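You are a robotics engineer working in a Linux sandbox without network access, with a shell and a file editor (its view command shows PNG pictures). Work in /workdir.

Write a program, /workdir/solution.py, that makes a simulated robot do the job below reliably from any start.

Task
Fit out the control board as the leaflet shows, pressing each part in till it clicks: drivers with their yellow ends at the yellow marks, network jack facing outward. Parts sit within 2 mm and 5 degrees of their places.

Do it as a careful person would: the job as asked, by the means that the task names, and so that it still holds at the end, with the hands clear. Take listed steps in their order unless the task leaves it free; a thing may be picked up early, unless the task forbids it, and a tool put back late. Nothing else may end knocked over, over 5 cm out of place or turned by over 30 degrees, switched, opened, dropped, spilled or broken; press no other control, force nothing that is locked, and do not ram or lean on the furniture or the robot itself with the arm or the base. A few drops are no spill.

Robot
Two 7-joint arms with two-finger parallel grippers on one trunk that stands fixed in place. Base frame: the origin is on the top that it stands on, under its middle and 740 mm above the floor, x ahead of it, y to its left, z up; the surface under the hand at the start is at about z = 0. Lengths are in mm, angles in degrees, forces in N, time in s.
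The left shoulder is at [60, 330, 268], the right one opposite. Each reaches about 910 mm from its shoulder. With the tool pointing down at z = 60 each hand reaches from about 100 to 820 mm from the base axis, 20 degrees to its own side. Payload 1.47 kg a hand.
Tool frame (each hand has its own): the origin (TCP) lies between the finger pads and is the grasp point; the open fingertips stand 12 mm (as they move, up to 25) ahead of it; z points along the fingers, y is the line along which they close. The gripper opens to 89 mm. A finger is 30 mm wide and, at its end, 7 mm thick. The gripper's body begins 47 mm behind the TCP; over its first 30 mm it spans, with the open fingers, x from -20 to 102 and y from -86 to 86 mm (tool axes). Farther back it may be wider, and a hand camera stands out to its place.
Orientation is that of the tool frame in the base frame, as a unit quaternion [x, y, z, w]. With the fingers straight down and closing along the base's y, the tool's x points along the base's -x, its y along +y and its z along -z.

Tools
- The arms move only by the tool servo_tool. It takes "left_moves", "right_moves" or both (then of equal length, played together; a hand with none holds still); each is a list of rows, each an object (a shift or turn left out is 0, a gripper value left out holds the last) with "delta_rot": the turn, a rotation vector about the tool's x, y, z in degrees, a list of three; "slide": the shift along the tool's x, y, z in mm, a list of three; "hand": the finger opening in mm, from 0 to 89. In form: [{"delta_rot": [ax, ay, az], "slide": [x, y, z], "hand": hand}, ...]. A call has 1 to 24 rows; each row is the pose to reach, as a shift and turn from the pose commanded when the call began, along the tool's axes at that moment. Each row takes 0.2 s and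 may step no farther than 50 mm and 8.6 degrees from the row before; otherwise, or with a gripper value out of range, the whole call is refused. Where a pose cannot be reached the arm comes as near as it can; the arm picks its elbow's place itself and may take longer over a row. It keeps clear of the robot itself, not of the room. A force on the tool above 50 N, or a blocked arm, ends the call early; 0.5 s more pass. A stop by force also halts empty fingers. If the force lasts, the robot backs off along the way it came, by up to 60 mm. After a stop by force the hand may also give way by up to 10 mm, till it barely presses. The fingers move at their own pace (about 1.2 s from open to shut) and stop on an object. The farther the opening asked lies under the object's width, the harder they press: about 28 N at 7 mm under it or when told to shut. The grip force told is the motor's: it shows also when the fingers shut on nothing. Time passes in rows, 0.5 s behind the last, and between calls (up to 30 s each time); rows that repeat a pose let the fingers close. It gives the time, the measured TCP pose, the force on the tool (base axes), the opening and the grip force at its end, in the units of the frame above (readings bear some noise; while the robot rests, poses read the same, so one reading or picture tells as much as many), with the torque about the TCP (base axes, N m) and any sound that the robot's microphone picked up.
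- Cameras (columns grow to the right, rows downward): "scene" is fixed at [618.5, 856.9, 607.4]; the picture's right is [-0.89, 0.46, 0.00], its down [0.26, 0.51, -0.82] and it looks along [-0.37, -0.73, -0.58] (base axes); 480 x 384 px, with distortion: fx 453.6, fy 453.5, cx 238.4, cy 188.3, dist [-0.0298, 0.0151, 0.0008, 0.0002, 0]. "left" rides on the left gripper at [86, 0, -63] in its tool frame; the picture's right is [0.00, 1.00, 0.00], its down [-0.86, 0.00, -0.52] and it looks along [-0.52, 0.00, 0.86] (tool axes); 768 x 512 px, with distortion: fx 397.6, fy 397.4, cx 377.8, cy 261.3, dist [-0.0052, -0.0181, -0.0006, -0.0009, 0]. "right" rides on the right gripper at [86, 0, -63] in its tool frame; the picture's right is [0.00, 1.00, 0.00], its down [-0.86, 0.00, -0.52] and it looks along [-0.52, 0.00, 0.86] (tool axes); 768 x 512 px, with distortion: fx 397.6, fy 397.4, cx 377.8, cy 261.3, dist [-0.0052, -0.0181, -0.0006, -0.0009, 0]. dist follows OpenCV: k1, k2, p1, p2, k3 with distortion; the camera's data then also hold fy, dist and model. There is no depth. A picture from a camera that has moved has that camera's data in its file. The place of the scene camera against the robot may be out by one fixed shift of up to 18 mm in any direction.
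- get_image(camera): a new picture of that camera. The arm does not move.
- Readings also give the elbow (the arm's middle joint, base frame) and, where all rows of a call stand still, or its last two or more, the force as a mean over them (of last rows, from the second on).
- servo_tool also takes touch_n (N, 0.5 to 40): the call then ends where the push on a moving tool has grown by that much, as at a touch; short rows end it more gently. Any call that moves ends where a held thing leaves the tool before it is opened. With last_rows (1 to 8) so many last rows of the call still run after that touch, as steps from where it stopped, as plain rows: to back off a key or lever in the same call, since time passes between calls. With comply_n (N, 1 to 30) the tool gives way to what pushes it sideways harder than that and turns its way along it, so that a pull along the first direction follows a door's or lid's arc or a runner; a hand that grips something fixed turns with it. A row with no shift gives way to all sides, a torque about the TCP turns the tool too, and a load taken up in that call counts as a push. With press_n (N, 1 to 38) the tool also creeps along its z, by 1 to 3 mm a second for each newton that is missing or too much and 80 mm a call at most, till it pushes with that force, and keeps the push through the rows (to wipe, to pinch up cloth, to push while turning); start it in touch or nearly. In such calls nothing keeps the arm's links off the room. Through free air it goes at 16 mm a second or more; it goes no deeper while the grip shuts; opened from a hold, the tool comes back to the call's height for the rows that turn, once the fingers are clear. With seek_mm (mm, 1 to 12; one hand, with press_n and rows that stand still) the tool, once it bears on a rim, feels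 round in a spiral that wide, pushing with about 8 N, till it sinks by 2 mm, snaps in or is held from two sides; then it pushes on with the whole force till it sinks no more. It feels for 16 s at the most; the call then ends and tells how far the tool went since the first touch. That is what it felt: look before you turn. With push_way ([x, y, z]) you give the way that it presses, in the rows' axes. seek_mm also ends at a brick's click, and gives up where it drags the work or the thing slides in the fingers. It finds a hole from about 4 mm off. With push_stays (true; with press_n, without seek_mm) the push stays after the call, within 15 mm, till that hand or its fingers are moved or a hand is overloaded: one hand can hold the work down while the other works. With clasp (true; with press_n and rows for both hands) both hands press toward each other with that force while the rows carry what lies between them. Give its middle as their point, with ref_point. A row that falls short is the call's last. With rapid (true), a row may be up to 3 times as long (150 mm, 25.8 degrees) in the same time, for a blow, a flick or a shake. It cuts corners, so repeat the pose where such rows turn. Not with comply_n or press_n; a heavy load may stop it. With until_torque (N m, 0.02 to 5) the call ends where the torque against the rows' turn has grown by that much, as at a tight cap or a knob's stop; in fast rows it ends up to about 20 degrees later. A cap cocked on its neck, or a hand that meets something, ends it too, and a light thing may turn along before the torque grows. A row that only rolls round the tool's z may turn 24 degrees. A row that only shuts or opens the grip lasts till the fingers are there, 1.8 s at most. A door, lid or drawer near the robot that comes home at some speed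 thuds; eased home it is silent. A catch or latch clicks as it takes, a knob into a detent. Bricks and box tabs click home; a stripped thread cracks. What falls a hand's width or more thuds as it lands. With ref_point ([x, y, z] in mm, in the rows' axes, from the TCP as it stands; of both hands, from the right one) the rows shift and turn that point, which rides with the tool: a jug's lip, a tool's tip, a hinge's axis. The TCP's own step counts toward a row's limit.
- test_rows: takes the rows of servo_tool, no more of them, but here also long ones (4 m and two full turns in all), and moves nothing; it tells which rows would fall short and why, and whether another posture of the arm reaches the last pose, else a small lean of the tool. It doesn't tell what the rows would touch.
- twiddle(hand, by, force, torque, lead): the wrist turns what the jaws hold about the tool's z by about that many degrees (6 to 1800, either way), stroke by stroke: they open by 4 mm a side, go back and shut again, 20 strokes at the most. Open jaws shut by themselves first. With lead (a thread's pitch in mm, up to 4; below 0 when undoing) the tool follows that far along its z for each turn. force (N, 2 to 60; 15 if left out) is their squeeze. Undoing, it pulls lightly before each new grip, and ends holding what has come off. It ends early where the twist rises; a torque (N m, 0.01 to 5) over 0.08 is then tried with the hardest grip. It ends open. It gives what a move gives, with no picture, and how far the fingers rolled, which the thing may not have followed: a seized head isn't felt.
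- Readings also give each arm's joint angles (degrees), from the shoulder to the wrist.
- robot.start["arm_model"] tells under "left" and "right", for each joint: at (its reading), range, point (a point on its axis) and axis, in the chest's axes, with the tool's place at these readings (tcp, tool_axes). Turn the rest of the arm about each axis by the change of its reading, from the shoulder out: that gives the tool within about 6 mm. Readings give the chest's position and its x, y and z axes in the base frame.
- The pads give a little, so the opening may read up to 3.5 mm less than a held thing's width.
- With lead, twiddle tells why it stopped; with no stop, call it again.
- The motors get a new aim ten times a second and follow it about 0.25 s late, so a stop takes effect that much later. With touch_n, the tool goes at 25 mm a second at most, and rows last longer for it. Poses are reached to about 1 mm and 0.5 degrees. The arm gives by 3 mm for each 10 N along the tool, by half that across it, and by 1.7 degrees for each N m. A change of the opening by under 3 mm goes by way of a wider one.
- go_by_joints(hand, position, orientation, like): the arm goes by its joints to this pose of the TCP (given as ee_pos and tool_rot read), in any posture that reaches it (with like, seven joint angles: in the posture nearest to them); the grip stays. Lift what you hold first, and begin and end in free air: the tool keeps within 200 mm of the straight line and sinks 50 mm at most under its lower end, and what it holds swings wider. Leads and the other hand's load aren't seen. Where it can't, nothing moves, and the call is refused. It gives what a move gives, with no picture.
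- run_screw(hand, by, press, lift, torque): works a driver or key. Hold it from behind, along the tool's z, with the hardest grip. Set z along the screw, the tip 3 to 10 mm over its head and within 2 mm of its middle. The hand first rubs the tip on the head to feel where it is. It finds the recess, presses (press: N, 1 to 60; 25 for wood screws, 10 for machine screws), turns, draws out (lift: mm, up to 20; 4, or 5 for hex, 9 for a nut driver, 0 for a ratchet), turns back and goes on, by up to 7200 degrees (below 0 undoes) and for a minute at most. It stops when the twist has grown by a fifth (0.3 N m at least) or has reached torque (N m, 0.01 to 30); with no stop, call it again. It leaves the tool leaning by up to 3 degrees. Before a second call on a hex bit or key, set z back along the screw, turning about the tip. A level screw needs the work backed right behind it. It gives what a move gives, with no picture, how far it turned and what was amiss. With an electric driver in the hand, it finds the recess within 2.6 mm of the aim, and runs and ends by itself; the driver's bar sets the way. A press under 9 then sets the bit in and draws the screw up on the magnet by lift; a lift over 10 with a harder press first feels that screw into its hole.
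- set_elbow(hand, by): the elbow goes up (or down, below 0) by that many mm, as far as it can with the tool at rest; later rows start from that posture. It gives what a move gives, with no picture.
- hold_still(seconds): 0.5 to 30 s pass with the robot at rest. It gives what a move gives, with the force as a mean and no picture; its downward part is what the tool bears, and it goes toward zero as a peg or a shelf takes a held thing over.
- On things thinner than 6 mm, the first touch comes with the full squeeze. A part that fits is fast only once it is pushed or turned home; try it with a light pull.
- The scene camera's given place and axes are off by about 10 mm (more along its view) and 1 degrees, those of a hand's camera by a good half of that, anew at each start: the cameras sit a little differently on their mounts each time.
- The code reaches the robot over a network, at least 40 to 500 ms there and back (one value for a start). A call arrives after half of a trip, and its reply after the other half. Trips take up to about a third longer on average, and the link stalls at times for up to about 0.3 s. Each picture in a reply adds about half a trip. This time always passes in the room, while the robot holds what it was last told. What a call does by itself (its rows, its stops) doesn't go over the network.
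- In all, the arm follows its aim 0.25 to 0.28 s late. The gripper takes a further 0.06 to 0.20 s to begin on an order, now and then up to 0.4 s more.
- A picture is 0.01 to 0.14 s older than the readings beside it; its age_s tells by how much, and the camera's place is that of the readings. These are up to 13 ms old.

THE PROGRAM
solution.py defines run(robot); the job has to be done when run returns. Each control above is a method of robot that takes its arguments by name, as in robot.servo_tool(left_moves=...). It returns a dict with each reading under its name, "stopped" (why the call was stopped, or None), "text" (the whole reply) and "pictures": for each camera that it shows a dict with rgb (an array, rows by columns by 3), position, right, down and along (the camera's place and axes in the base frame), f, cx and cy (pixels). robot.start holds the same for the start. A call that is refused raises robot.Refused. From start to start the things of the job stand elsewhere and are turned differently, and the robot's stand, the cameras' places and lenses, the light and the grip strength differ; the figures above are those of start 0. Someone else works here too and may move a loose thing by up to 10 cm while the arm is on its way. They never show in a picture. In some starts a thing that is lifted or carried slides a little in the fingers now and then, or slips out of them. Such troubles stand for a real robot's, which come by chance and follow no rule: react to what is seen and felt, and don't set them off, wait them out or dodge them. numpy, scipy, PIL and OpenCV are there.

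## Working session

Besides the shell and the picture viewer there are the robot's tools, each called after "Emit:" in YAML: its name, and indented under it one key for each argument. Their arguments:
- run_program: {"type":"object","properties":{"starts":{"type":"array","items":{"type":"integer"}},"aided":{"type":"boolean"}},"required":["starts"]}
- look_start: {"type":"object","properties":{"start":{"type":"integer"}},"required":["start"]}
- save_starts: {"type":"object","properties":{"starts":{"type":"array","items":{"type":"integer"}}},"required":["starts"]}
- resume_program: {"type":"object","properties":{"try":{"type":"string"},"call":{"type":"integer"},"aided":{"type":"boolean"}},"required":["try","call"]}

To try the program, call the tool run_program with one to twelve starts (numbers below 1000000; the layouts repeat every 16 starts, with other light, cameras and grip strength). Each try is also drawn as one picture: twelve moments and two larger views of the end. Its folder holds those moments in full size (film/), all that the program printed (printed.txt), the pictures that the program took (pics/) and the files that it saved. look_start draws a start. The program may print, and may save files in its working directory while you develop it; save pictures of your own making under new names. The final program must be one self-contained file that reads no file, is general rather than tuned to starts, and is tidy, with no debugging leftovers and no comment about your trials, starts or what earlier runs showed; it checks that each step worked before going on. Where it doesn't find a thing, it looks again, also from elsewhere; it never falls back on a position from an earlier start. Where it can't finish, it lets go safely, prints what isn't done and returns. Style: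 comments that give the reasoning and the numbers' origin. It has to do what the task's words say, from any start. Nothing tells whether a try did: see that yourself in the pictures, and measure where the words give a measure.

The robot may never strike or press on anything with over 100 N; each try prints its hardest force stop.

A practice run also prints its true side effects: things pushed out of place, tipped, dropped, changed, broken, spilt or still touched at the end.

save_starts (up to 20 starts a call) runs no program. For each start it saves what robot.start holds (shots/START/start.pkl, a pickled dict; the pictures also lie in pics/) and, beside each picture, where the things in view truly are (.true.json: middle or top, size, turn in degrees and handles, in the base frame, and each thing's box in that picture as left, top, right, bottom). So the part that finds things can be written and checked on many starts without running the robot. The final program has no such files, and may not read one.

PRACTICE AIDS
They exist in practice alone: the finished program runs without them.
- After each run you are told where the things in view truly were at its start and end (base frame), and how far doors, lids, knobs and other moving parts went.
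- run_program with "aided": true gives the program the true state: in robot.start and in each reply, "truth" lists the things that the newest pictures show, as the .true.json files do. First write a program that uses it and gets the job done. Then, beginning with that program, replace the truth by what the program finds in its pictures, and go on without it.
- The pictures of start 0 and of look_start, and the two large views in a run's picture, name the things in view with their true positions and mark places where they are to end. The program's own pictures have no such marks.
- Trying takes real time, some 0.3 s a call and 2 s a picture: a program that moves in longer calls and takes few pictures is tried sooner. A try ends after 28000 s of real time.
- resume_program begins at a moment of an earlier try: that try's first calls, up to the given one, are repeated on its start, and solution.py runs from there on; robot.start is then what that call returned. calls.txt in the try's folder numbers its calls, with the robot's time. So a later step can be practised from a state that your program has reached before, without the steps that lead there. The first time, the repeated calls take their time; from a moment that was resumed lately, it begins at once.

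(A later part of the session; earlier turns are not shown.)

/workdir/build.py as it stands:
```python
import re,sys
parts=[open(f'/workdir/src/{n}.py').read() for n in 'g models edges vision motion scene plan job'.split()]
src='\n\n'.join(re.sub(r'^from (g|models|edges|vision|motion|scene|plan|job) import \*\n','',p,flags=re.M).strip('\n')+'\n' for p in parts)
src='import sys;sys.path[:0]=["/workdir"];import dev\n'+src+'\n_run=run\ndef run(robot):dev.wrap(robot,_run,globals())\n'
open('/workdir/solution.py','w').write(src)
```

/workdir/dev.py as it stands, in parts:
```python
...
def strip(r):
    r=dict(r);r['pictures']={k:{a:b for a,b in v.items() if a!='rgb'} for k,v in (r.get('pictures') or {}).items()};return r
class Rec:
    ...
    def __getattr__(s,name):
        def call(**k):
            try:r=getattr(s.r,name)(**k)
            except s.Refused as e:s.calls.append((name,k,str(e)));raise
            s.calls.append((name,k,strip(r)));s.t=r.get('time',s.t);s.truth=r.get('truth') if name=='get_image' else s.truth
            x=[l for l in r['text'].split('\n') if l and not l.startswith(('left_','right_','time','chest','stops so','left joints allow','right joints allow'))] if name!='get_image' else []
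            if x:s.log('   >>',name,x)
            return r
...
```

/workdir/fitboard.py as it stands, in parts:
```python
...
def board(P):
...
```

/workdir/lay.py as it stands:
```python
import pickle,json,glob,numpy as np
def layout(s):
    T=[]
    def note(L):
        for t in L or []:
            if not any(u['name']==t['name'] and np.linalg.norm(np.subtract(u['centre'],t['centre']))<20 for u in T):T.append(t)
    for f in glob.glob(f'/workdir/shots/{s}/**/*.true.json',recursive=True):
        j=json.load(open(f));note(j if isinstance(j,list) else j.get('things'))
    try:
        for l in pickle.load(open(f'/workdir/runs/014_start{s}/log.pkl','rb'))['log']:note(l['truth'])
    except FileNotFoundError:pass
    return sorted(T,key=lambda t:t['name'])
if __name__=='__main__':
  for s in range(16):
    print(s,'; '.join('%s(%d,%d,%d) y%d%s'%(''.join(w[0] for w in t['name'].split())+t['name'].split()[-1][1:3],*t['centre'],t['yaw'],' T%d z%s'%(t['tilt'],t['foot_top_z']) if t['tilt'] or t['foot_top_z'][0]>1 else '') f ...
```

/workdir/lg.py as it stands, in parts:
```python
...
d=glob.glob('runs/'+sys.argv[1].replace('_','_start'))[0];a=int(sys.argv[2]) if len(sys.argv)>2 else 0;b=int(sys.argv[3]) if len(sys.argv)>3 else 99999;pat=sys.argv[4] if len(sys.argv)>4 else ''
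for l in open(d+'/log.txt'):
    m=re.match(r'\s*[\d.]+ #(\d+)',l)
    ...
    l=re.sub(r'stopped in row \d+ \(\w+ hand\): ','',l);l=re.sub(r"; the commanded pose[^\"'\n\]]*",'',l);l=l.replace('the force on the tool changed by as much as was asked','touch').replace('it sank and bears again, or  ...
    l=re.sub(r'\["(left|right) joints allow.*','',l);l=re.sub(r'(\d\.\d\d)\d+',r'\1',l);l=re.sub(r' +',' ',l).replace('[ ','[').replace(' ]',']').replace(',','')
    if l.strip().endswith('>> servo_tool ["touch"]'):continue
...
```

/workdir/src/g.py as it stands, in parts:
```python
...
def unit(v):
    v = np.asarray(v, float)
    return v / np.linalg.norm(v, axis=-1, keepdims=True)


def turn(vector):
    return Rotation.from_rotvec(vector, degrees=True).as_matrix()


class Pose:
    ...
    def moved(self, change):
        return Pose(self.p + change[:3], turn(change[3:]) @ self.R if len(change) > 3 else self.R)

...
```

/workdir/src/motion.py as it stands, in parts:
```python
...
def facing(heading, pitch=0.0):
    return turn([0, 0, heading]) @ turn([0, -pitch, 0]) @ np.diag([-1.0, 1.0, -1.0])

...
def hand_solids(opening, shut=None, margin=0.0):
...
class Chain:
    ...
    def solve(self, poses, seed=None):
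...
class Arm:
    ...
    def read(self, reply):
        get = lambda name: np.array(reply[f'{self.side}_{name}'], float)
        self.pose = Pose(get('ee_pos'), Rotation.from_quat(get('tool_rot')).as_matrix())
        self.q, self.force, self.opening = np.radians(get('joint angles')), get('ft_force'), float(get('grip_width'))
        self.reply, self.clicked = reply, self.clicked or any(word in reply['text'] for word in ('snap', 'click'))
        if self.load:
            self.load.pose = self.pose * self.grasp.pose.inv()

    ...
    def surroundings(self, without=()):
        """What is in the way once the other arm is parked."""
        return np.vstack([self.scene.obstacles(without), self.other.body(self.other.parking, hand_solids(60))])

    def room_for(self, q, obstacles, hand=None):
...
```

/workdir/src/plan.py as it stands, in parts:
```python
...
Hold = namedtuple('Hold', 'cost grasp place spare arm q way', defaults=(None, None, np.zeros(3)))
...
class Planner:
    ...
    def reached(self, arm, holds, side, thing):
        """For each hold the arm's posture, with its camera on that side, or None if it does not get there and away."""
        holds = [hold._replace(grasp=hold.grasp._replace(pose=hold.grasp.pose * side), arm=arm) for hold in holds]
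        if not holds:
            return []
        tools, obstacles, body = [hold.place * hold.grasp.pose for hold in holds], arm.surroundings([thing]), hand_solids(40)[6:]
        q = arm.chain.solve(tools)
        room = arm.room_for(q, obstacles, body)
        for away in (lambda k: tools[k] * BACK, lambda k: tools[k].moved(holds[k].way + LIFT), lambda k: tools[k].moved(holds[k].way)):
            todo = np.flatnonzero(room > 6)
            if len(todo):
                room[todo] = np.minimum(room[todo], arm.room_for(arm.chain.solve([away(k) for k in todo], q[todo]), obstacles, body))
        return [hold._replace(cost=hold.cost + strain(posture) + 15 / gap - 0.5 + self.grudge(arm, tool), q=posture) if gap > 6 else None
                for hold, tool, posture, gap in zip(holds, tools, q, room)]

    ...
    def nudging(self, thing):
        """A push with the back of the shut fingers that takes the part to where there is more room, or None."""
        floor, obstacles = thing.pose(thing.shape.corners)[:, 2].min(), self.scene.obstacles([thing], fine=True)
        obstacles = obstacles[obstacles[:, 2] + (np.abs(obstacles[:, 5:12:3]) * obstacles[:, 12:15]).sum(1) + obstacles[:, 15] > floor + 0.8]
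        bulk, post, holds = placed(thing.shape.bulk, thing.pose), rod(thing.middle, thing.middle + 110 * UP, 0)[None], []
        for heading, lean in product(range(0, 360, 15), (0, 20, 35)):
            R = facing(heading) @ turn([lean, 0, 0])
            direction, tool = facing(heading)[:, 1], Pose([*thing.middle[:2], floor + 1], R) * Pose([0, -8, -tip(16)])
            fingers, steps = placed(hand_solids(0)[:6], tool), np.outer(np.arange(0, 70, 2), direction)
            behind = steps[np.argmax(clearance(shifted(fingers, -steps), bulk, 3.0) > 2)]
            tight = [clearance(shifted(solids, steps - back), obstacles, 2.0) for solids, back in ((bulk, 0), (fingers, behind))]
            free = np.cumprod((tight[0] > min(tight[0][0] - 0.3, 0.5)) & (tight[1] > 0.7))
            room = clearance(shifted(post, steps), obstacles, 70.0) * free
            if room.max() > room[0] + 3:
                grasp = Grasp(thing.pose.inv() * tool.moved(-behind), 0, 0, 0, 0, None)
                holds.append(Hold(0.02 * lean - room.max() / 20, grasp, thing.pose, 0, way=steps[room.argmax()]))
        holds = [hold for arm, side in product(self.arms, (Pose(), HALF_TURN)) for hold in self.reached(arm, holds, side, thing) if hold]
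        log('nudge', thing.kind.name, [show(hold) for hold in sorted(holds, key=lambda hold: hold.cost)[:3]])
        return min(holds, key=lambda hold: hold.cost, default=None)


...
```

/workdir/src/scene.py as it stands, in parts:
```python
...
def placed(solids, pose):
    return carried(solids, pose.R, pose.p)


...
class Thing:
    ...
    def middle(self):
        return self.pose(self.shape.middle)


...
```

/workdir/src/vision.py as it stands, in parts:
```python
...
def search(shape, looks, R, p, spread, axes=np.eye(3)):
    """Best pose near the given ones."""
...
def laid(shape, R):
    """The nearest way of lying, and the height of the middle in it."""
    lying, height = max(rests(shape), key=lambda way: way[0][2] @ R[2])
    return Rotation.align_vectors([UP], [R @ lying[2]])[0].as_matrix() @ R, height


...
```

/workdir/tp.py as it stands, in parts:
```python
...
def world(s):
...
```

```bash
cd /workdir && cat > /tmp/t7.py <<'E'
import sys;sys.path[:0]=['/workdir/src','/workdir']
from tp import *
J=world(4);sc=J.scene
t=[t for t in sc.things if t.kind is BLUE_FUSE][0]
R,h=laid(t.shape,t.pose.R);t.pose=Pose([*t.middle[:2],h],R)*Pose(-t.shape.middle)
old=J.planner.reached
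def reached(arm,holds,side,thing):
    print(len(holds))
    for p in holds:
        tool=p.place*p.grasp.pose*side;q=arm.chain.solve([tool]);O=arm.surroundings([t]);H=hand_solids(40)[6:]
        if np.isfinite(q[0,0]) and side is not HALF_TURN:
            qq=arm.chain.solve([tool,tool*BACK,tool.moved(LIFT+p.way),tool.moved(p.way)],q[0]);r=arm.room_for(qq,O,H).round()
            if r[0]>-12:print(arm.side,r,tool.R[:,2].round(2),p.way.round(),round(p.cost,2),np.degrees(qq[:,5]).round())
    return old(arm,holds,side,thing)
J.planner.reached=reached
J.planner.nudging(t)
print(facing(0)@turn([20,0,0]))
E
python /tmp/t7.py | cut -c1-200 | head -50
```

```text
51
left [  3. -inf -inf -inf] [ 0.15 -0.55 -0.82] [-11.  43.   0.] -2.8 [15. nan nan nan]
left [ -2.  22.  12. -20.] [-0.  0. -1.] [-19.   5.   0.] -1.86 [21. 36. 34. 21.]
left [ -3.  15.  12. -11.] [-0.  0. -1.] [ 18. -66.   0.] -1.84 [21. 39. 32. 22.]
left [-5. 19. 12. -5.] [-0.  0. -1.] [ 34. -59.   0.] -2.66 [21. 38. 33. 22.]
left [-2. 22. 12. -2.] [-0.  0. -1.] [ 48. -48.   0.] -3.37 [21. 38. 33. 21.]
left [-11.  21.  25.  12.] [-0.24  0.24 -0.94] [ 48. -48.   0.] -2.97 [43. 54. 54. 46.]
left [-9. 23. 30.  7.] [-0.41  0.41 -0.82] [ 48. -48.   0.] -2.67 [58. 68. 70. 63.]
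left [-2. 22. 12. -2.] [-0. -0. -1.] [ 36. -21.   0.] -2.76 [21. 38. 33. 21.]
left [-6. 24. 24.  2.] [-0.3   0.17 -0.94] [ 36. -21.   0.] -2.36 [40. 52. 51. 42.]
left [-0. 24. 24.  7.] [-0.5   0.29 -0.82] [ 36. -21.   0.] -2.06 [55. 65. 65. 58.]
left [-2. 22. 12. -2.] [-0.  0. -1.] [31. -8.  0.] -2.77 [21. 37. 34. 21.]
left [-2. 25. 22. -1.] [-0.33  0.09 -0.94] [31. -8.  0.] -2.37 [37. 49. 48. 38.]
left [-2. 22. 22.  7.] [-0.55  0.15 -0.82] [31. -8.  0.] -2.07 [51. 61. 61. 53.]
left [-6. 18. 18.  0.] [-0.34  0.   -0.94] [28. -0.  0.] -2.42 [33. 45. 44. 34.]
left [-3. 21. 19.  7.] [-0.57  0.   -0.82] [28. -0.  0.] -2.12 [47. 56. 56. 49.]
left [ 3. 25. 22.  7.] [-0.55 -0.15 -0.82] [27.  7.  0.] -2.19 [42. 52. 51. 44.]
left [ 4. 25. 23.  7.] [-0.5  -0.29 -0.82] [24. 14.  0.] -2.33 [36. 46. 45. 39.]
left [-4. 13. 13.  7.] [-0.41 -0.41 -0.82] [21. 21.  0.] -2.45 [30. 38. 37. 33.]
left [ -9. -inf -inf -inf] [-0.29 -0.5  -0.82] [32. 55.  0.] -2.8 [24. nan nan nan]
left [ -3. -inf -inf -inf] [-0.15 -0.55 -0.82] [10. 39.  0.] -2.8 [18. nan nan nan]
51
51
right [  5. -20. -24. -17.] [ 0.   -0.57 -0.82] [ 0. 38.  0.] -2.8 [72. 81. 82. 76.]
right [ -9. -48. -57. -46.] [ 0.15 -0.55 -0.82] [-11.  43.   0.] -2.8 [71. 80. 81. 76.]
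right [ -3.  15.  12. -11.] [-0.  0. -1.] [ 18. -66.   0.] -1.84 [27. 37. 33. 23.]
right [-5. 13. 12. -5.] [-0.  0. -1.] [ 34. -59.   0.] -2.66 [27. 36. 33. 23.]
right [-3.  7. 12. -2.] [-0.  0. -1.] [ 48. -48.   0.] -3.37 [27. 36. 33. 24.]
right [-11.  21.  25.  12.] [-0.24  0.24 -0.94] [ 48. -48.   0.] -2.97 [17. 24. 26. 20.]
right [-9. 23. 30.  7.] [-0.41  0.41 -0.82] [ 48. -48.   0.] -2.67 [28. 31. 35. 32.]
right [-7.  4. 12. -2.] [-0. -0. -1.] [ 36. -21.   0.] -2.76 [26. 36. 34. 25.]
right [-6. 24. 24.  2.] [-0.3   0.17 -0.94] [ 36. -21.   0.] -2.36 [24. 32. 32. 26.]
right [-0. 24. 24.  7.] [-0.5   0.29 -0.82] [ 36. -21.   0.] -2.06 [35. 41. 42. 38.]
right [-8.  2. 12. -2.] [-0.  0. -1.] [31. -8.  0.] -2.77 [26. 36. 34. 25.]
right [-2. 25. 22. -1.] [-0.33  0.09 -0.94] [31. -8.  0.] -2.37 [30. 38. 38. 32.]
right [-2. 22. 22.  7.] [-0.55  0.15 -0.82] [31. -8.  0.] -2.07 [43. 49. 49. 45.]
right [-10.   3.  12.  -6.] [-0.  0. -1.] [28. -0.  0.] -2.82 [25. 36. 34. 25.]
right [-6. 18. 18.  0.] [-0.34  0.   -0.94] [28. -0.  0.] -2.42 [36. 44. 44. 37.]
right [-3. 21. 19.  7.] [-0.57  0.   -0.82] [28. -0.  0.] -2.12 [49. 57. 56. 51.]
right [ 3. 25. 22.  7.] [-0.55 -0.15 -0.82] [27.  7.  0.] -2.19 [56. 64. 64. 58.]
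right [ 4. 25. 23.  7.] [-0.5  -0.29 -0.82] [24. 14.  0.] -2.33 [62. 70. 70. 64.]
right [-4. 22. 20.  7.] [-0.41 -0.41 -0.82] [21. 21.  0.] -2.45 [66. 75. 75. 69.]
right [-9. 21. 30.  7.] [-0.29 -0.5  -0.82] [32. 55.  0.] -2.8 [70. 78. 82. 77.]
right [-3. 17. 13.  7.] [-0.15 -0.55 -0.82] [10. 39.  0.] -2.8 [72. 81. 81. 76.]
51
nudge blue fuse []
[[-1.    0.    0.  ]
 [ 0.    0.94 -0.34]
 [ 0.   -0.34 -0.94]]
```

```bash
cd /workdir && python - <<'E'
def sub(f,a,b):
    s=open('src/'+f).read();assert s.count(a)==1,(f,a,s.count(a));open('src/'+f,'w').write(s.replace(a,b))
sub('plan.py',"arm.surroundings([thing]), hand_solids(40)[6:]\n","arm.surroundings([thing])\n        body = hand_solids(max(hold.grasp.width + 2 * hold.spare for hold in holds))[6:]\n")
sub('plan.py',"tools, obstacles, body = [hold.place","tools, obstacles = [hold.place")
E
python /tmp/t6.py | cut -c1-420
```

```text
nudge blue fuse ['r c-1.5 w0.0 a0 b0.0 lev0.0 sp0 tilt35 tcp[-23.8  -9.2  21. ] q[ 83.  29.   0. 114.   5.  72.  95.] [10. 39.  0.]', 'r c-1.3 w0.0 a0 b0.0 lev0.0 sp0 tilt35 tcp[-23.8  -9.2  21. ] q[ 83.  29.   0. 114.   5.  72. -85.] [10. 39.  0.]', 'r c-1.1 w0.0 a0 b0.0 lev0.0 sp0 tilt35 tcp[-24.1 -12.1  11.2] q[ 75.  23.   0. 124.  27.  62. -65.] [24. 14.  0.]']
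0.39261698722839355 [85.6 46.8 26.2] [-15.   0. 145.] [[ 0.97 -0.26 -0.  ]
 [-0.21 -0.79  0.57]
 [-0.15 -0.55 -0.82]]
plan blue fuse (6.9, 'r c2.8 w18.4 a14 b3.0 lev0.1 sp5 tilt0 tcp[-24.2   0.   -3.7] q[ 86.  16.   0. 135.   0.  29. 150.] ', 'l c1.7 w4.7 a128 b6.6 lev0.0 sp5 tilt0 tcp[ 0.   0.  37.4] q[ 10.  -9.   0. 161.  -0.  29. -35.] ')
-42 24 0
nudge blue fuse []
14 -26 0
nudge blue fuse []
0 0 0
nudge blue fuse []
68 8 0
nudge blue fuse []
-32 -30 0
nudge blue fuse []
```

```bash
cd /workdir && python - <<'E'
def sub(f,a,b):
    s=open('src/'+f).read();assert s.count(a)==1,(f,a,s.count(a));open('src/'+f,'w').write(s.replace(a,b))
sub('plan.py',"""        for heading, lean in product(range(0, 360, 15), (0, 20, 35)):
            R = facing(heading) @ turn([lean, 0, 0])
            direction, tool = facing(heading)[:, 1], Pose([*thing.middle[:2], floor + 1], R) * Pose([0, -8, -tip(16)])
            fingers, steps = placed(hand_solids(0)[:6], tool), np.outer(np.arange(0, 70, 2), direction)
""","""        for heading, lean, (roll, front) in product(range(0, 360, 15), (0, 20, 35), ((0, 8), (90, 15))):
            edge = Pose([*thing.middle[:2], floor + 1], self.scene.board.R @ facing(heading) @ turn([lean, 0, 0]))
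            tool = edge * Pose([0, -front, -tip(16)], turn([0, 0, roll]))
            fingers, steps = placed(hand_solids(0)[:6], tool), np.outer(np.arange(0, 120, 2), unit(edge.R[:, 1] * [1, 1, 0]))
""")
sub('plan.py',"Hold(0.02 * lean - room.max() / 20, grasp","Hold(0.02 * lean + roll / 90 - room.max() / 20, grasp")
E
python /tmp/t6.py | cut -c1-220; python build.py
```

```text
nudge blue fuse ['r c-1.5 w0.0 a0 b0.0 lev0.0 sp0 tilt35 tcp[-23.8  -9.2  21. ] q[ 83.  29.   0. 114.   5.  72.  95.] [10. 39. -0.]', 'r c-1.3 w0.0 a0 b0.0 lev0.0 sp0 tilt35 tcp[-27.8 -14.8  20.5] q[ 80.  27.   0. 117.  
1.12410569190979 [85.6 46.8 26.2] [-15.   0. 145.] [[ 0.97 -0.26 -0.  ]
 [-0.21 -0.79  0.57]
 [-0.15 -0.55 -0.82]]
plan blue fuse (6.9, 'r c2.8 w18.4 a14 b3.0 lev0.1 sp5 tilt0 tcp[-24.2   0.   -3.7] q[ 86.  16.   0. 135.   0.  29. 150.] ', 'l c1.7 w4.7 a128 b6.6 lev0.0 sp5 tilt0 tcp[ 0.   0.  37.4] q[ 10.  -9.   0. 161.  -0.  29. -35
-42 24 0
nudge blue fuse []
14 -26 0
nudge blue fuse []
0 0 0
nudge blue fuse ['r c-1.0 w0.0 a0 b0.0 lev0.0 sp0 tilt0 tcp[-23.6  27.9  23.8] q[63. 37.  0. 97. -0. 46. 18.] [83. 83.  0.]', 'r c-1.0 w0.0 a0 b0.0 lev0.0 sp0 tilt0 tcp[-23.6  27.9  23.8] q[  63.   37.    0.   97.   -0. 
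68 8 0
nudge blue fuse []
-32 -30 0
nudge blue fuse []
```

Emit:
run_program:
  starts: [20,21,22,23,25,28,31,16]
  aided: true

```text
start 20: the program ran to its end; ended at 829 s after 489 calls; force stops 0; side effects: none; picture: runs/025_start20/film.png
truly, at the start (base frame, mm): blue motor driver middle [572.0, 487.0, 11.0], turned 150.0 degrees; blue motor driver middle [327.0, 434.0, 11.0], turned 174.0 degrees; blue motor driver middle [584.0, 366.0, 11.0], turned 38.0 degrees; red motor driver middle [293.0, 371.0, 11.0], turned -127.0 degrees; network module middle [392.0, 147.0, 12.0], turned 16.0 degrees; red fuse middle [192.0, 283.0, 2.0], turned 74.0 degrees; blue fuse middle [90.0, 60.0, 2.0], turned -64.0 degrees; fuse cover middle [510.0, 259.0, 13.0], turned 81.0 degrees; terminal block middle [278.0, 128.0, 8.0], turned 46.0 degrees; terminal block middle [359.0, 90.0, 11.0], turned 104.0 degrees; control board leaflet middle [554.0, -2.0, 133.0], turned -134.0 degrees; fuse rack middle [240.0, 76.0, 7.0], turned -128.0 degrees
truly, at the end (base frame, mm): blue motor driver middle [390.0, 221.0, 29.0], turned -135.0 degrees; blue motor driver middle [368.0, 200.0, 29.0], turned -135.0 degrees; blue motor driver middle [411.0, 243.0, 29.0], turned -135.0 degrees; red motor driver middle [347.0, 179.0, 29.0], turned -135.0 degrees; network module middle [341.0, 243.0, 29.0], turned -135.0 degrees; red fuse middle [382.0, 287.0, 28.0], turned 45.0 degrees; blue fuse middle [368.0, 273.0, 28.0], turned -135.0 degrees; fuse cover middle [375.0, 280.0, 29.0], turned 45.0 degrees; terminal block middle [305.0, 219.0, 28.0], turned -135.0 degrees; terminal block middle [284.0, 198.0, 28.0], turned -135.0 degrees; control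 board leaflet middle [554.0, -2.0, 133.0], turned -134.0 degrees

start 21: the program ran to its end; ended at 840 s after 444 calls; force stops 0; side effects: none; picture: runs/025_start21/film.png
truly, at the start (base frame, mm): blue motor driver middle [384.0, 237.0, 11.0], turned -131.0 degrees; blue motor driver middle [509.0, 241.0, 11.0], turned 113.0 degrees; red motor driver middle [470.0, 176.0, 11.0], turned 158.0 degrees; network module middle [381.0, 97.0, 12.0], turned 16.0 degrees; red fuse middle [277.0, 209.0, 18.0], turned -68.0 degrees; blue fuse middle [218.0, 141.0, 18.0], turned -117.0 degrees; fuse cover middle [351.0, 5.0, 13.0], turned -55.0 degrees; terminal block middle [276.0, 0.0, 11.0], turned 154.0 degrees; terminal block middle [337.0, 105.0, 7.0], turned -51.0 degrees; control board leaflet middle [506.0, -64.0, 133.0], turned -135.0 degrees
truly, at the end (base frame, mm): blue motor driver middle [340.0, 172.0, 29.0], turned -136.0 degrees; blue motor driver middle [298.0, 129.0, 29.0], turned -135.0 degrees; blue motor driver middle [319.0, 151.0, 29.0], turned -135.0 degrees; red motor driver middle [276.0, 108.0, 29.0], turned -136.0 degrees; network module middle [270.0, 173.0, 29.0], turned -135.0 degrees; fuse cover middle [304.0, 209.0, 29.0], turned -135.0 degrees; terminal block middle [214.0, 127.0, 28.0], turned -135.0 degrees; terminal block middle [235.0, 148.0, 28.0], turned -135.0 degrees; control board leaflet middle [506.0, -64.0, 133.0], turned -135.0 degrees

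start 22: the program ran to its end; ended at 511 s after 334 calls; force stops 0; side effects: none; picture: runs/025_start22/film.png
truly, at the start (base frame, mm): blue motor driver middle [522.0, 299.0, 11.0], turned 112.0 degrees; blue motor driver middle [521.0, 153.0, 11.0], turned -120.0 degrees; blue motor driver middle [554.0, 221.0, 11.0], turned 51.0 degrees; red motor driver middle [474.0, 204.0, 11.0], turned -90.0 degrees; network module middle [297.0, 73.0, 12.0], turned 51.0 degrees; red fuse middle [331.0, 320.0, 2.0], turned 163.0 degrees; blue fuse middle [363.0, 298.0, 18.0], turned -47.0 degrees; fuse cover middle [396.0, 104.0, 13.0], turned -118.0 degrees; terminal block middle [259.0, 322.0, 11.0], turned -16.0 degrees; terminal block middle [246.0, 270.0, 11.0], turned 84.0 degrees; control board leaflet middle [583.0, -2.0, 133.0], turned -136.0 degrees; fuse rack middle [194.0, 88.0, 7.0], turned -135.0 degrees
truly, at the end (base frame, mm): blue motor driver middle [411.0, 243.0, 29.0], turned -135.0 degrees; blue motor driver middle [368.0, 200.0, 29.0], turned -136.0 degrees; blue motor driver middle [390.0, 221.0, 29.0], turned -135.0 degrees; red motor driver middle [347.0, 179.0, 29.0], turned -135.0 degrees; network module middle [341.0, 243.0, 29.0], turned -135.0 degrees; red fuse middle [382.0, 287.0, 28.0], turned 45.0 degrees; blue fuse middle [368.0, 273.0, 29.0], turned 45.0 degrees; fuse cover middle [375.0, 280.0, 29.0], turned -135.0 degrees; terminal block middle [284.0, 198.0, 28.0], turned -135.0 degrees; terminal block middle [305.0, 219.0, 28.0], turned -135.0 degrees

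start 23: the program ran to its end; ended at 588 s after 369 calls; force stops 0; side effects: none; picture: runs/025_start23/film.png
truly, at the start (base frame, mm): blue motor driver middle [420.0, 440.0, 11.0], turned 69.0 degrees; blue motor driver middle [304.0, 319.0, 11.0], turned -146.0 degrees; blue motor driver middle [482.0, 314.0, 11.0], turned -100.0 degrees; red motor driver middle [452.0, 275.0, 11.0], turned -129.0 degrees; network module middle [245.0, 405.0, 12.0], turned 13.0 degrees; red fuse middle [287.0, 147.0, 18.0], turned -17.0 degrees; blue fuse middle [370.0, 181.0, 18.0], turned -114.0 degrees; fuse cover middle [188.0, -103.0, 13.0], turned 129.0 degrees; terminal block middle [241.0, 1.0, 11.0], turned -5.0 degrees; terminal block middle [122.0, 166.0, 11.0], turned -135.0 degrees; control board leaflet middle [520.0, -37.0, 133.0], turned -138.0 degrees; fuse rack middle [124.0, 18.0, 7.0], turned -135.0 degrees
truly, at the end (base frame, mm): blue motor driver middle [319.0, 151.0, 29.0], turned -135.0 degrees; blue motor driver middle [340.0, 172.0, 29.0], turned -135.0 degrees; blue motor driver middle [298.0, 129.0, 29.0], turned -135.0 degrees; red motor driver middle [276.0, 108.0, 29.0], turned -135.0 degrees; network module middle [270.0, 172.0, 30.0], turned -135.0 degrees; red fuse middle [311.0, 216.0, 28.0], turned 45.0 degrees; blue fuse middle [297.0, 202.0, 28.0], turned 45.0 degrees; fuse cover middle [304.0, 209.0, 29.0], turned 45.0 degrees; terminal block middle [214.0, 127.0, 28.0], turned -135.0 degrees; terminal block middle [235.0, 148.0, 28.0], turned -135.0 degrees; control board leaflet middle [520.0, -37.0, 133.0], turned -138.0 degrees

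start 25: the program ran to its end; ended at 786 s after 400 calls; force stops 0; side effects: none; picture: runs/025_start25/film.png
truly, at the start (base frame, mm): blue motor driver middle [442.0, 426.0, 11.0], turned -10.0 degrees; blue motor driver middle [514.0, 322.0, 11.0], turned -42.0 degrees; blue motor driver middle [341.0, 401.0, 11.0], turned -39.0 degrees; red motor driver middle [422.0, 377.0, 11.0], turned 86.0 degrees; network module middle [385.0, 436.0, 12.0], turned -63.0 degrees; red fuse middle [451.0, 129.0, 2.0], turned 9.0 degrees; blue fuse middle [415.0, 210.0, 18.0], turned -172.0 degrees; fuse cover middle [398.0, 96.0, 13.0], turned 48.0 degrees; terminal block middle [76.0, -2.0, 11.0], turned -30.0 degrees; terminal block middle [203.0, 269.0, 11.0], turned -21.0 degrees; control board leaflet middle [585.0, 21.0, 133.0], turned -136.0 degrees; fuse rack middle [194.0, 88.0, 7.0], turned -135.0 degrees
truly, at the end (base frame, mm): blue motor driver middle [411.0, 243.0, 29.0], turned -135.0 degrees; blue motor driver middle [368.0, 200.0, 29.0], turned -135.0 degrees; blue motor driver middle [390.0, 221.0, 29.0], turned -135.0 degrees; red motor driver middle [347.0, 179.0, 29.0], turned -135.0 degrees; network module middle [341.0, 243.0, 30.0], turned -135.0 degrees; blue fuse middle [368.0, 273.0, 29.0], turned 45.0 degrees; fuse cover middle [375.0, 280.0, 29.0], turned -135.0 degrees; terminal block middle [305.0, 219.0, 28.0], turned -135.0 degrees; terminal block middle [284.0, 198.0, 28.0], turned -135.0 degrees

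start 28: the program ran to its end; ended at 541 s after 338 calls; force stops 0; side effects: none; picture: runs/025_start28/film.png
truly, at the start (base frame, mm): blue motor driver middle [433.0, 381.0, 11.0], turned 40.0 degrees; blue motor driver middle [359.0, 466.0, 11.0], turned -64.0 degrees; blue motor driver middle [501.0, 449.0, 11.0], turned -64.0 degrees; red motor driver middle [557.0, 328.0, 11.0], turned 120.0 degrees; network module middle [516.0, 296.0, 12.0], turned 167.0 degrees; red fuse middle [356.0, 294.0, 18.0], turned -143.0 degrees; blue fuse middle [169.0, 189.0, 2.0], turned 70.0 degrees; terminal block middle [429.0, 121.0, 11.0], turned 45.0 degrees; control board leaflet middle [539.0, -35.0, 133.0], turned -133.0 degrees; fuse rack middle [194.0, 88.0, 7.0], turned -135.0 degrees
truly, at the end (base frame, mm): blue motor driver middle [390.0, 221.0, 29.0], turned -135.0 degrees; blue motor driver middle [411.0, 243.0, 29.0], turned -135.0 degrees; blue motor driver middle [368.0, 200.0, 29.0], turned -135.0 degrees; red motor driver middle [347.0, 179.0, 29.0], turned -135.0 degrees; network module middle [341.0, 243.0, 29.0], turned -135.0 degrees; red fuse middle [382.0, 287.0, 28.0], turned -136.0 degrees; blue fuse middle [368.0, 272.0, 29.0], turned -134.0 degrees; fuse cover middle [375.0, 280.0, 29.0], turned -135.0 degrees; terminal block middle [284.0, 198.0, 28.0], turned -135.0 degrees; terminal block middle [305.0, 219.0, 28.0], turned -135.0 degrees; control board leaflet middle [539.0, -35.0, 133.0], turned -133.0 degrees

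start 31: the program ran to its end; ended at 569 s after 340 calls; force stops 0; side effects: none; picture: runs/025_start31/film.png
truly, at the start (base frame, mm): blue motor driver middle [629.0, 331.0, 11.0], turned -104.0 degrees; blue motor driver middle [374.0, 414.0, 11.0], turned 38.0 degrees; blue motor driver middle [529.0, 479.0, 11.0], turned 3.0 degrees; red motor driver middle [603.0, 274.0, 11.0], turned 123.0 degrees; network module middle [491.0, 210.0, 12.0], turned 48.0 degrees; red fuse middle [295.0, 162.0, 18.0], turned -28.0 degrees; blue fuse middle [238.0, 277.0, 2.0], turned 13.0 degrees; fuse cover middle [164.0, -89.0, 13.0], turned 46.0 degrees; terminal block middle [44.0, 98.0, 11.0], turned -83.0 degrees; terminal block middle [89.0, 44.0, 11.0], turned -71.0 degrees; control board leaflet middle [539.0, 15.0, 133.0], turned -132.0 degrees; fuse rack middle [194.0, 88.0, 7.0], turned -135.0 degrees
truly, at the end (base frame, mm): blue motor driver middle [368.0, 200.0, 29.0], turned -135.0 degrees; blue motor driver middle [411.0, 243.0, 29.0], turned -135.0 degrees; blue motor driver middle [390.0, 221.0, 29.0], turned -135.0 degrees; red motor driver middle [347.0, 179.0, 29.0], turned -135.0 degrees; network module middle [341.0, 243.0, 29.0], turned -135.0 degrees; red fuse middle [382.0, 287.0, 29.0], turned 45.0 degrees; blue fuse middle [368.0, 273.0, 29.0], turned -135.0 degrees; fuse cover middle [375.0, 280.0, 29.0], turned 45.0 degrees; terminal block middle [284.0, 198.0, 28.0], turned -135.0 degrees; terminal block middle [305.0, 219.0, 28.0], turned -135.0 degrees; control board leaflet middle [539.0, 15.0, 133.0], turned -132.0 degrees

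start 16: the program ran to its end; ended at 542 s after 325 calls; force stops 0; side effects: none; picture: runs/025_start16/film.png
truly, at the start (base frame, mm): blue motor driver middle [485.0, 362.0, 11.0], turned -51.0 degrees; blue motor driver middle [264.0, 372.0, 11.0], turned -111.0 degrees; blue motor driver middle [612.0, 310.0, 11.0], turned -2.0 degrees; red motor driver middle [453.0, 208.0, 11.0], turned 85.0 degrees; network module middle [405.0, 165.0, 12.0], turned 40.0 degrees; red fuse middle [218.0, 269.0, 2.0], turned -104.0 degrees; blue fuse middle [274.0, 286.0, 2.0], turned 57.0 degrees; fuse cover middle [466.0, 129.0, 13.0], turned 66.0 degrees; terminal block middle [72.0, 107.0, 11.0], turned -111.0 degrees; terminal block middle [323.0, 33.0, 11.0], turned 110.0 degrees; control board leaflet middle [564.0, 23.0, 133.0], turned -134.0 degrees; fuse rack middle [194.0, 88.0, 7.0], turned -135.0 degrees
truly, at the end (base frame, mm): blue motor driver middle [368.0, 200.0, 29.0], turned -135.0 degrees; blue motor driver middle [411.0, 243.0, 29.0], turned -135.0 degrees; blue motor driver middle [390.0, 221.0, 29.0], turned -135.0 degrees; red motor driver middle [347.0, 179.0, 29.0], turned -135.0 degrees; network module middle [341.0, 243.0, 29.0], turned -135.0 degrees; red fuse middle [382.0, 287.0, 28.0], turned -135.0 degrees; blue fuse middle [368.0, 273.0, 28.0], turned -135.0 degrees; fuse cover middle [375.0, 280.0, 29.0], turned 45.0 degrees; terminal block middle [284.0, 198.0, 28.0], turned -135.0 degrees; terminal block middle [305.0, 219.0, 28.0], turned -135.0 degrees
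```

```bash
cd /workdir; cp -r src src_025; cat > ev.py <<'E'
# python ev.py RUN : notable events of every start of a run
import sys,glob,re,subprocess
for d in sorted(glob.glob(f'runs/{sys.argv[1]}_start*')):
    s=d.split('start')[-1];L=open(d+'/log.txt').read().split('\n') if glob.glob(d+'/log.txt') else []
    print('==',s,'layout',int(s)%16,'snaps',sum('heard: snap' in l for l in L),'unclicked',sum('pressed' in l and 'False' in l for l in L),L[-2][-22:] if L else '',open(d+'/printed.txt').read()[-200:].strip())
    for l in L:
        m=re.search(r'TRUE in hand \[(.*?)\] tilt (\d+)/(\d+)',l)
        if m and max(abs(float(x)) for x in m[1].split())<1.6 and abs(int(m[2])-int(m[3]))<4:continue
        if re.search('TRUE|TROUBLE|refused|out of reach|limit|pop|thud|nudge|drag|shift|slid|Error|no meeting|gone',l) and 'joints allow' not in l:
            l=re.sub(r' +',' ',l).replace('[ ','[');l=re.sub(r'(\d\.\d\d)\d+',r'\1',l);print('  ',l.strip()[:int(sys.argv[2]) if len(sys.argv)>2 else 110])
E
python ev.py 025
```

```text
== 16 layout 0 snaps 10 unclicked 0 325 END cpu 57 mem 215 
   226.2 #134 TROUBLE the network module is no longer where it was
   526.4 #315 TRUE in hand [-0.34 0.65 1.72] tilt 0/0 yaw -135/-135
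== 20 layout 4 snaps 10 unclicked 0 489 END cpu 78 mem 224 
   325.5 #188 nudge blue fuse ['r c-1.6 w0.0 a0 b0.0 lev0.0 sp0 tilt35 tcp[-23.8 -9. 21.1] q[83. 29. 0. 114. 5. 7
   374.8 #215 refused it found no way there; nothing moved [31.9 135.3 119.2] [-172.6 -38.6 176.6] [-5. 6. -5. -1
   415.6 #239 refused it found no way there; nothing moved [271.6 289.8 220.4] [135.1 0. 180. ] [-131. -21. -8. 3
   415.6 #240 refused it found no way there; nothing moved [123.3 188.9 195. ] [-62.7 19.3 -164. ] [-66. -10. -4.
   462.8 #268 >> servo_tool ["right hand out of reach, approached as far as the arm can: row 1 (row 1: the arm wo
   463.8 #269 >> servo_tool ["right hand out of reach, approached as far as the arm can: row 1 (row 1: the arm wo
   463.8 #269 TROUBLE the right hand did not arrive: out of reach
   470.6 #274 shift red fuse r c2.8 w19.0 a24 b2.5 lev0.8 sp5 tilt15 tcp[-26.5 0. 16.3] q[78. 38. 0. 103. -3. 24.
   480.0 #278 >> servo_tool ["right hand out of reach, approached as far as the arm can: row 1 (row 1: the arm wo
   481.0 #279 >> servo_tool ["right hand out of reach, approached as far as the arm can: row 1 (row 1: the arm wo
   481.0 #279 TROUBLE the right hand did not arrive: out of reach
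   488.1 #284 shift red fuse r c4.1 w19.0 a45 b3.9 lev0.1 sp5 tilt0 tcp[-23.7 0. 10.3] q[78. 45. 0. 87. 0. 49. 4.
   496.8 #287 >> servo_tool ["right hand out of reach, approached as far as the arm can: row 2 (row 2: the arm wo
   497.8 #288 >> servo_tool ["right hand out of reach, approached as far as the arm can: row 1 (row 1: the arm wo
   504.9 #294 >> servo_tool ["right hand out of reach, approached as far as the arm can: row 1 (row 1: the arm wo
   505.9 #295 >> servo_tool ["right hand out of reach, approached as far as the arm can: row 1 (row 1: the arm wo
   505.9 #295 TROUBLE the right hand did not arrive: out of reach
   512.5 #300 shift red fuse l c4.2 w19.0 a15 b2.5 lev0.8 sp5 tilt45 tcp[26.9 0. 9.5] q[63. -7. 0. 172. -35. 57. 
   540.2 #316 refused it found no way there; nothing moved [121.4 70.2 74.3] [150. -45. -180.] [-7. 31. 1. -34. 5
   540.2 #317 refused it found no way there; nothing moved [146.6 194.8 75.9] [-66.6 41.4 -178.9] [-3. 16. 0. -17
   546.0 #320 refused it found no way there; nothing moved [121.4 70.2 74.3] [150. -45. -180.] [-2. 16. -0. -17. 
   551.4 #323 TRUE in hand [11.83 5.27 77.15] tilt 88/88 yaw -10/-30
   758.5 #444 TRUE in hand [-1.36 -0.3 3.08] tilt 3/0 yaw -135/-135
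== 21 layout 5 snaps 10 unclicked 0 444 END cpu 89 mem 217 
   94.8 #48 shift red fuse r c1.4 w4.7 a86 b6.2 lev2.6 sp5 tilt0 tcp[0. -10.8 37.8] q[69. 33. 0. 103. -0. 44. -13
   123.4 #62 TROUBLE the right hand did not arrive: out of reach
   129.1 #66 drag blue fuse r c4.0 w4.7 a17 b3.3 lev7.7 sp3 tilt7 tcp[0. 18.5 39.7] q[72. 21. 0. 122. 12. 37. -92
   152.5 #78 slid [7.3 -4.6 2. ] 5.2
   169.0 #87 TROUBLE something has changed next to the blue driver
   273.4 #143 TROUBLE the blue driver is no longer where it was
   353.2 #187 gone terminal block [337.24 105.74 6.31] 0.13
   447.0 #236 shift blue fuse l c1.6 w19.0 a49 b9.0 lev0.1 sp5 tilt7 tcp[-7.1 0. 34.4] q[36. 13. 0. 140. 8. 33. -
   457.9 #240 TROUBLE the blue fuse is no longer where it was
   483.3 #252 TROUBLE something has changed next to the blue fuse
   506.8 #263 slid [0.5 0.4 0.2] 5.2
   526.2 #274 shift red fuse r c2.3 w19.0 a45 b3.7 lev0.3 sp5 tilt0 tcp[23.2 0. 22.8] q[72. 38. 0. 97. 0. 44. 138
   593.1 #309 no meeting the right arm finds no clear way [121.08 -9.82 0. 164.28 -37.51 69.03 162. ] [68.06 30.7
   736.4 #385 no meeting the right arm finds no clear way [74.67 20.8 0. 117.27 36.12 68.28 131.18] [133.5 -1.4 0
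== 22 layout 6 snaps 10 unclicked 0 334 END cpu 52 mem 217 
   206.2 #129 TRUE in hand [-0.3 -0.24 2.47] tilt 3/0 yaw -135/-135
   272.1 #170 slid [-0.2 0.8 -1.3] 19.4
   277.4 #174 TRUE in hand [0.09 -0.16 -0.1 ] tilt 5/0 yaw 45/45
   289.7 #183 shift red fuse l c2.0 w19.0 a45 b3.9 lev0.1 sp5 tilt0 tcp[-23.3 0. 21.3] q[1. -12. 0. 171. 0. 21. -
   494.8 #322 TRUE in hand [0.51 0.12 2.05] tilt 0/0 yaw -135/-135
== 23 layout 7 snaps 10 unclicked 0 369 END cpu 73 mem 216 
   56.1 #35 drag red fuse l c4.5 w4.7 a38 b1.7 lev0.0 sp5 tilt0 tcp[0. 4.9 42.2] q[40. -12. 0. 164. 0. 27. 113.] 
   86.9 #50 slid [-4.7 -5.5 -1.6] 5.3
   121.0 #71 TROUBLE the left hand did not arrive: stopped (left hand): the held thing left the tool; the command
   223.3 #133 refused it found no way there; nothing moved [311.4 158.3 101.4] [135. -0. 180.] [-1. -25. -4. 27. 
   228.7 #136 TRUE in hand [1.24 0.56 2.03] tilt 2/0 yaw -135/-135
   272.1 #161 TRUE in hand [0.8 0.11 1.67] tilt 2/0 yaw -135/-135
   361.2 #220 slid [0. 0.2 -0.1] 5.3
   401.3 #243 slid [0.5 0.7 0.2] 5.5
   541.4 #334 TROUBLE the right hand did not arrive: stopped (right hand): the held thing left the tool; the comm
== 25 layout 9 snaps 10 unclicked 1 400 END cpu 63 mem 215 
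   171.1 #78 TROUBLE the left hand did not arrive: stopped (left hand): the held thing left the tool; the command
   212.9 #101 refused it found no way there; nothing moved [552.6 256.9 71.1] [-117.4 -62.4 -178.8] [-8. 67. -4. 
   432.7 #217 slid [-0.4 0.7 -0.2] 5.1
   440.1 #221 TRUE in hand [0.83 -0.44 -0.3 ] tilt 6/0 yaw 45/-135
   453.8 #228 TRUE in hand [-0.09 0.14 -2.5 ] tilt 1/0 yaw 45/-135
   650.2 #332 shift terminal block l c2.8 w12.8 a52 b7.0 lev4.7 sp5 tilt45 tcp[25.8 -0. 29. ] q[67. 25. 0. 124. 2
== 28 layout 12 snaps 10 unclicked 0 338 END cpu 57 mem 224 
   208.8 #124 TROUBLE something has changed next to the red driver
   398.5 #246 slid [0.2 -0.4 -0.6] 5.3
== 31 layout 15 snaps 10 unclicked 0 340 END cpu 58 mem 224 
   166.7 #90 TROUBLE the fingers missed the blue driver
   400.3 #238 slid [0.2 0.6 -0.9] 19.0
```

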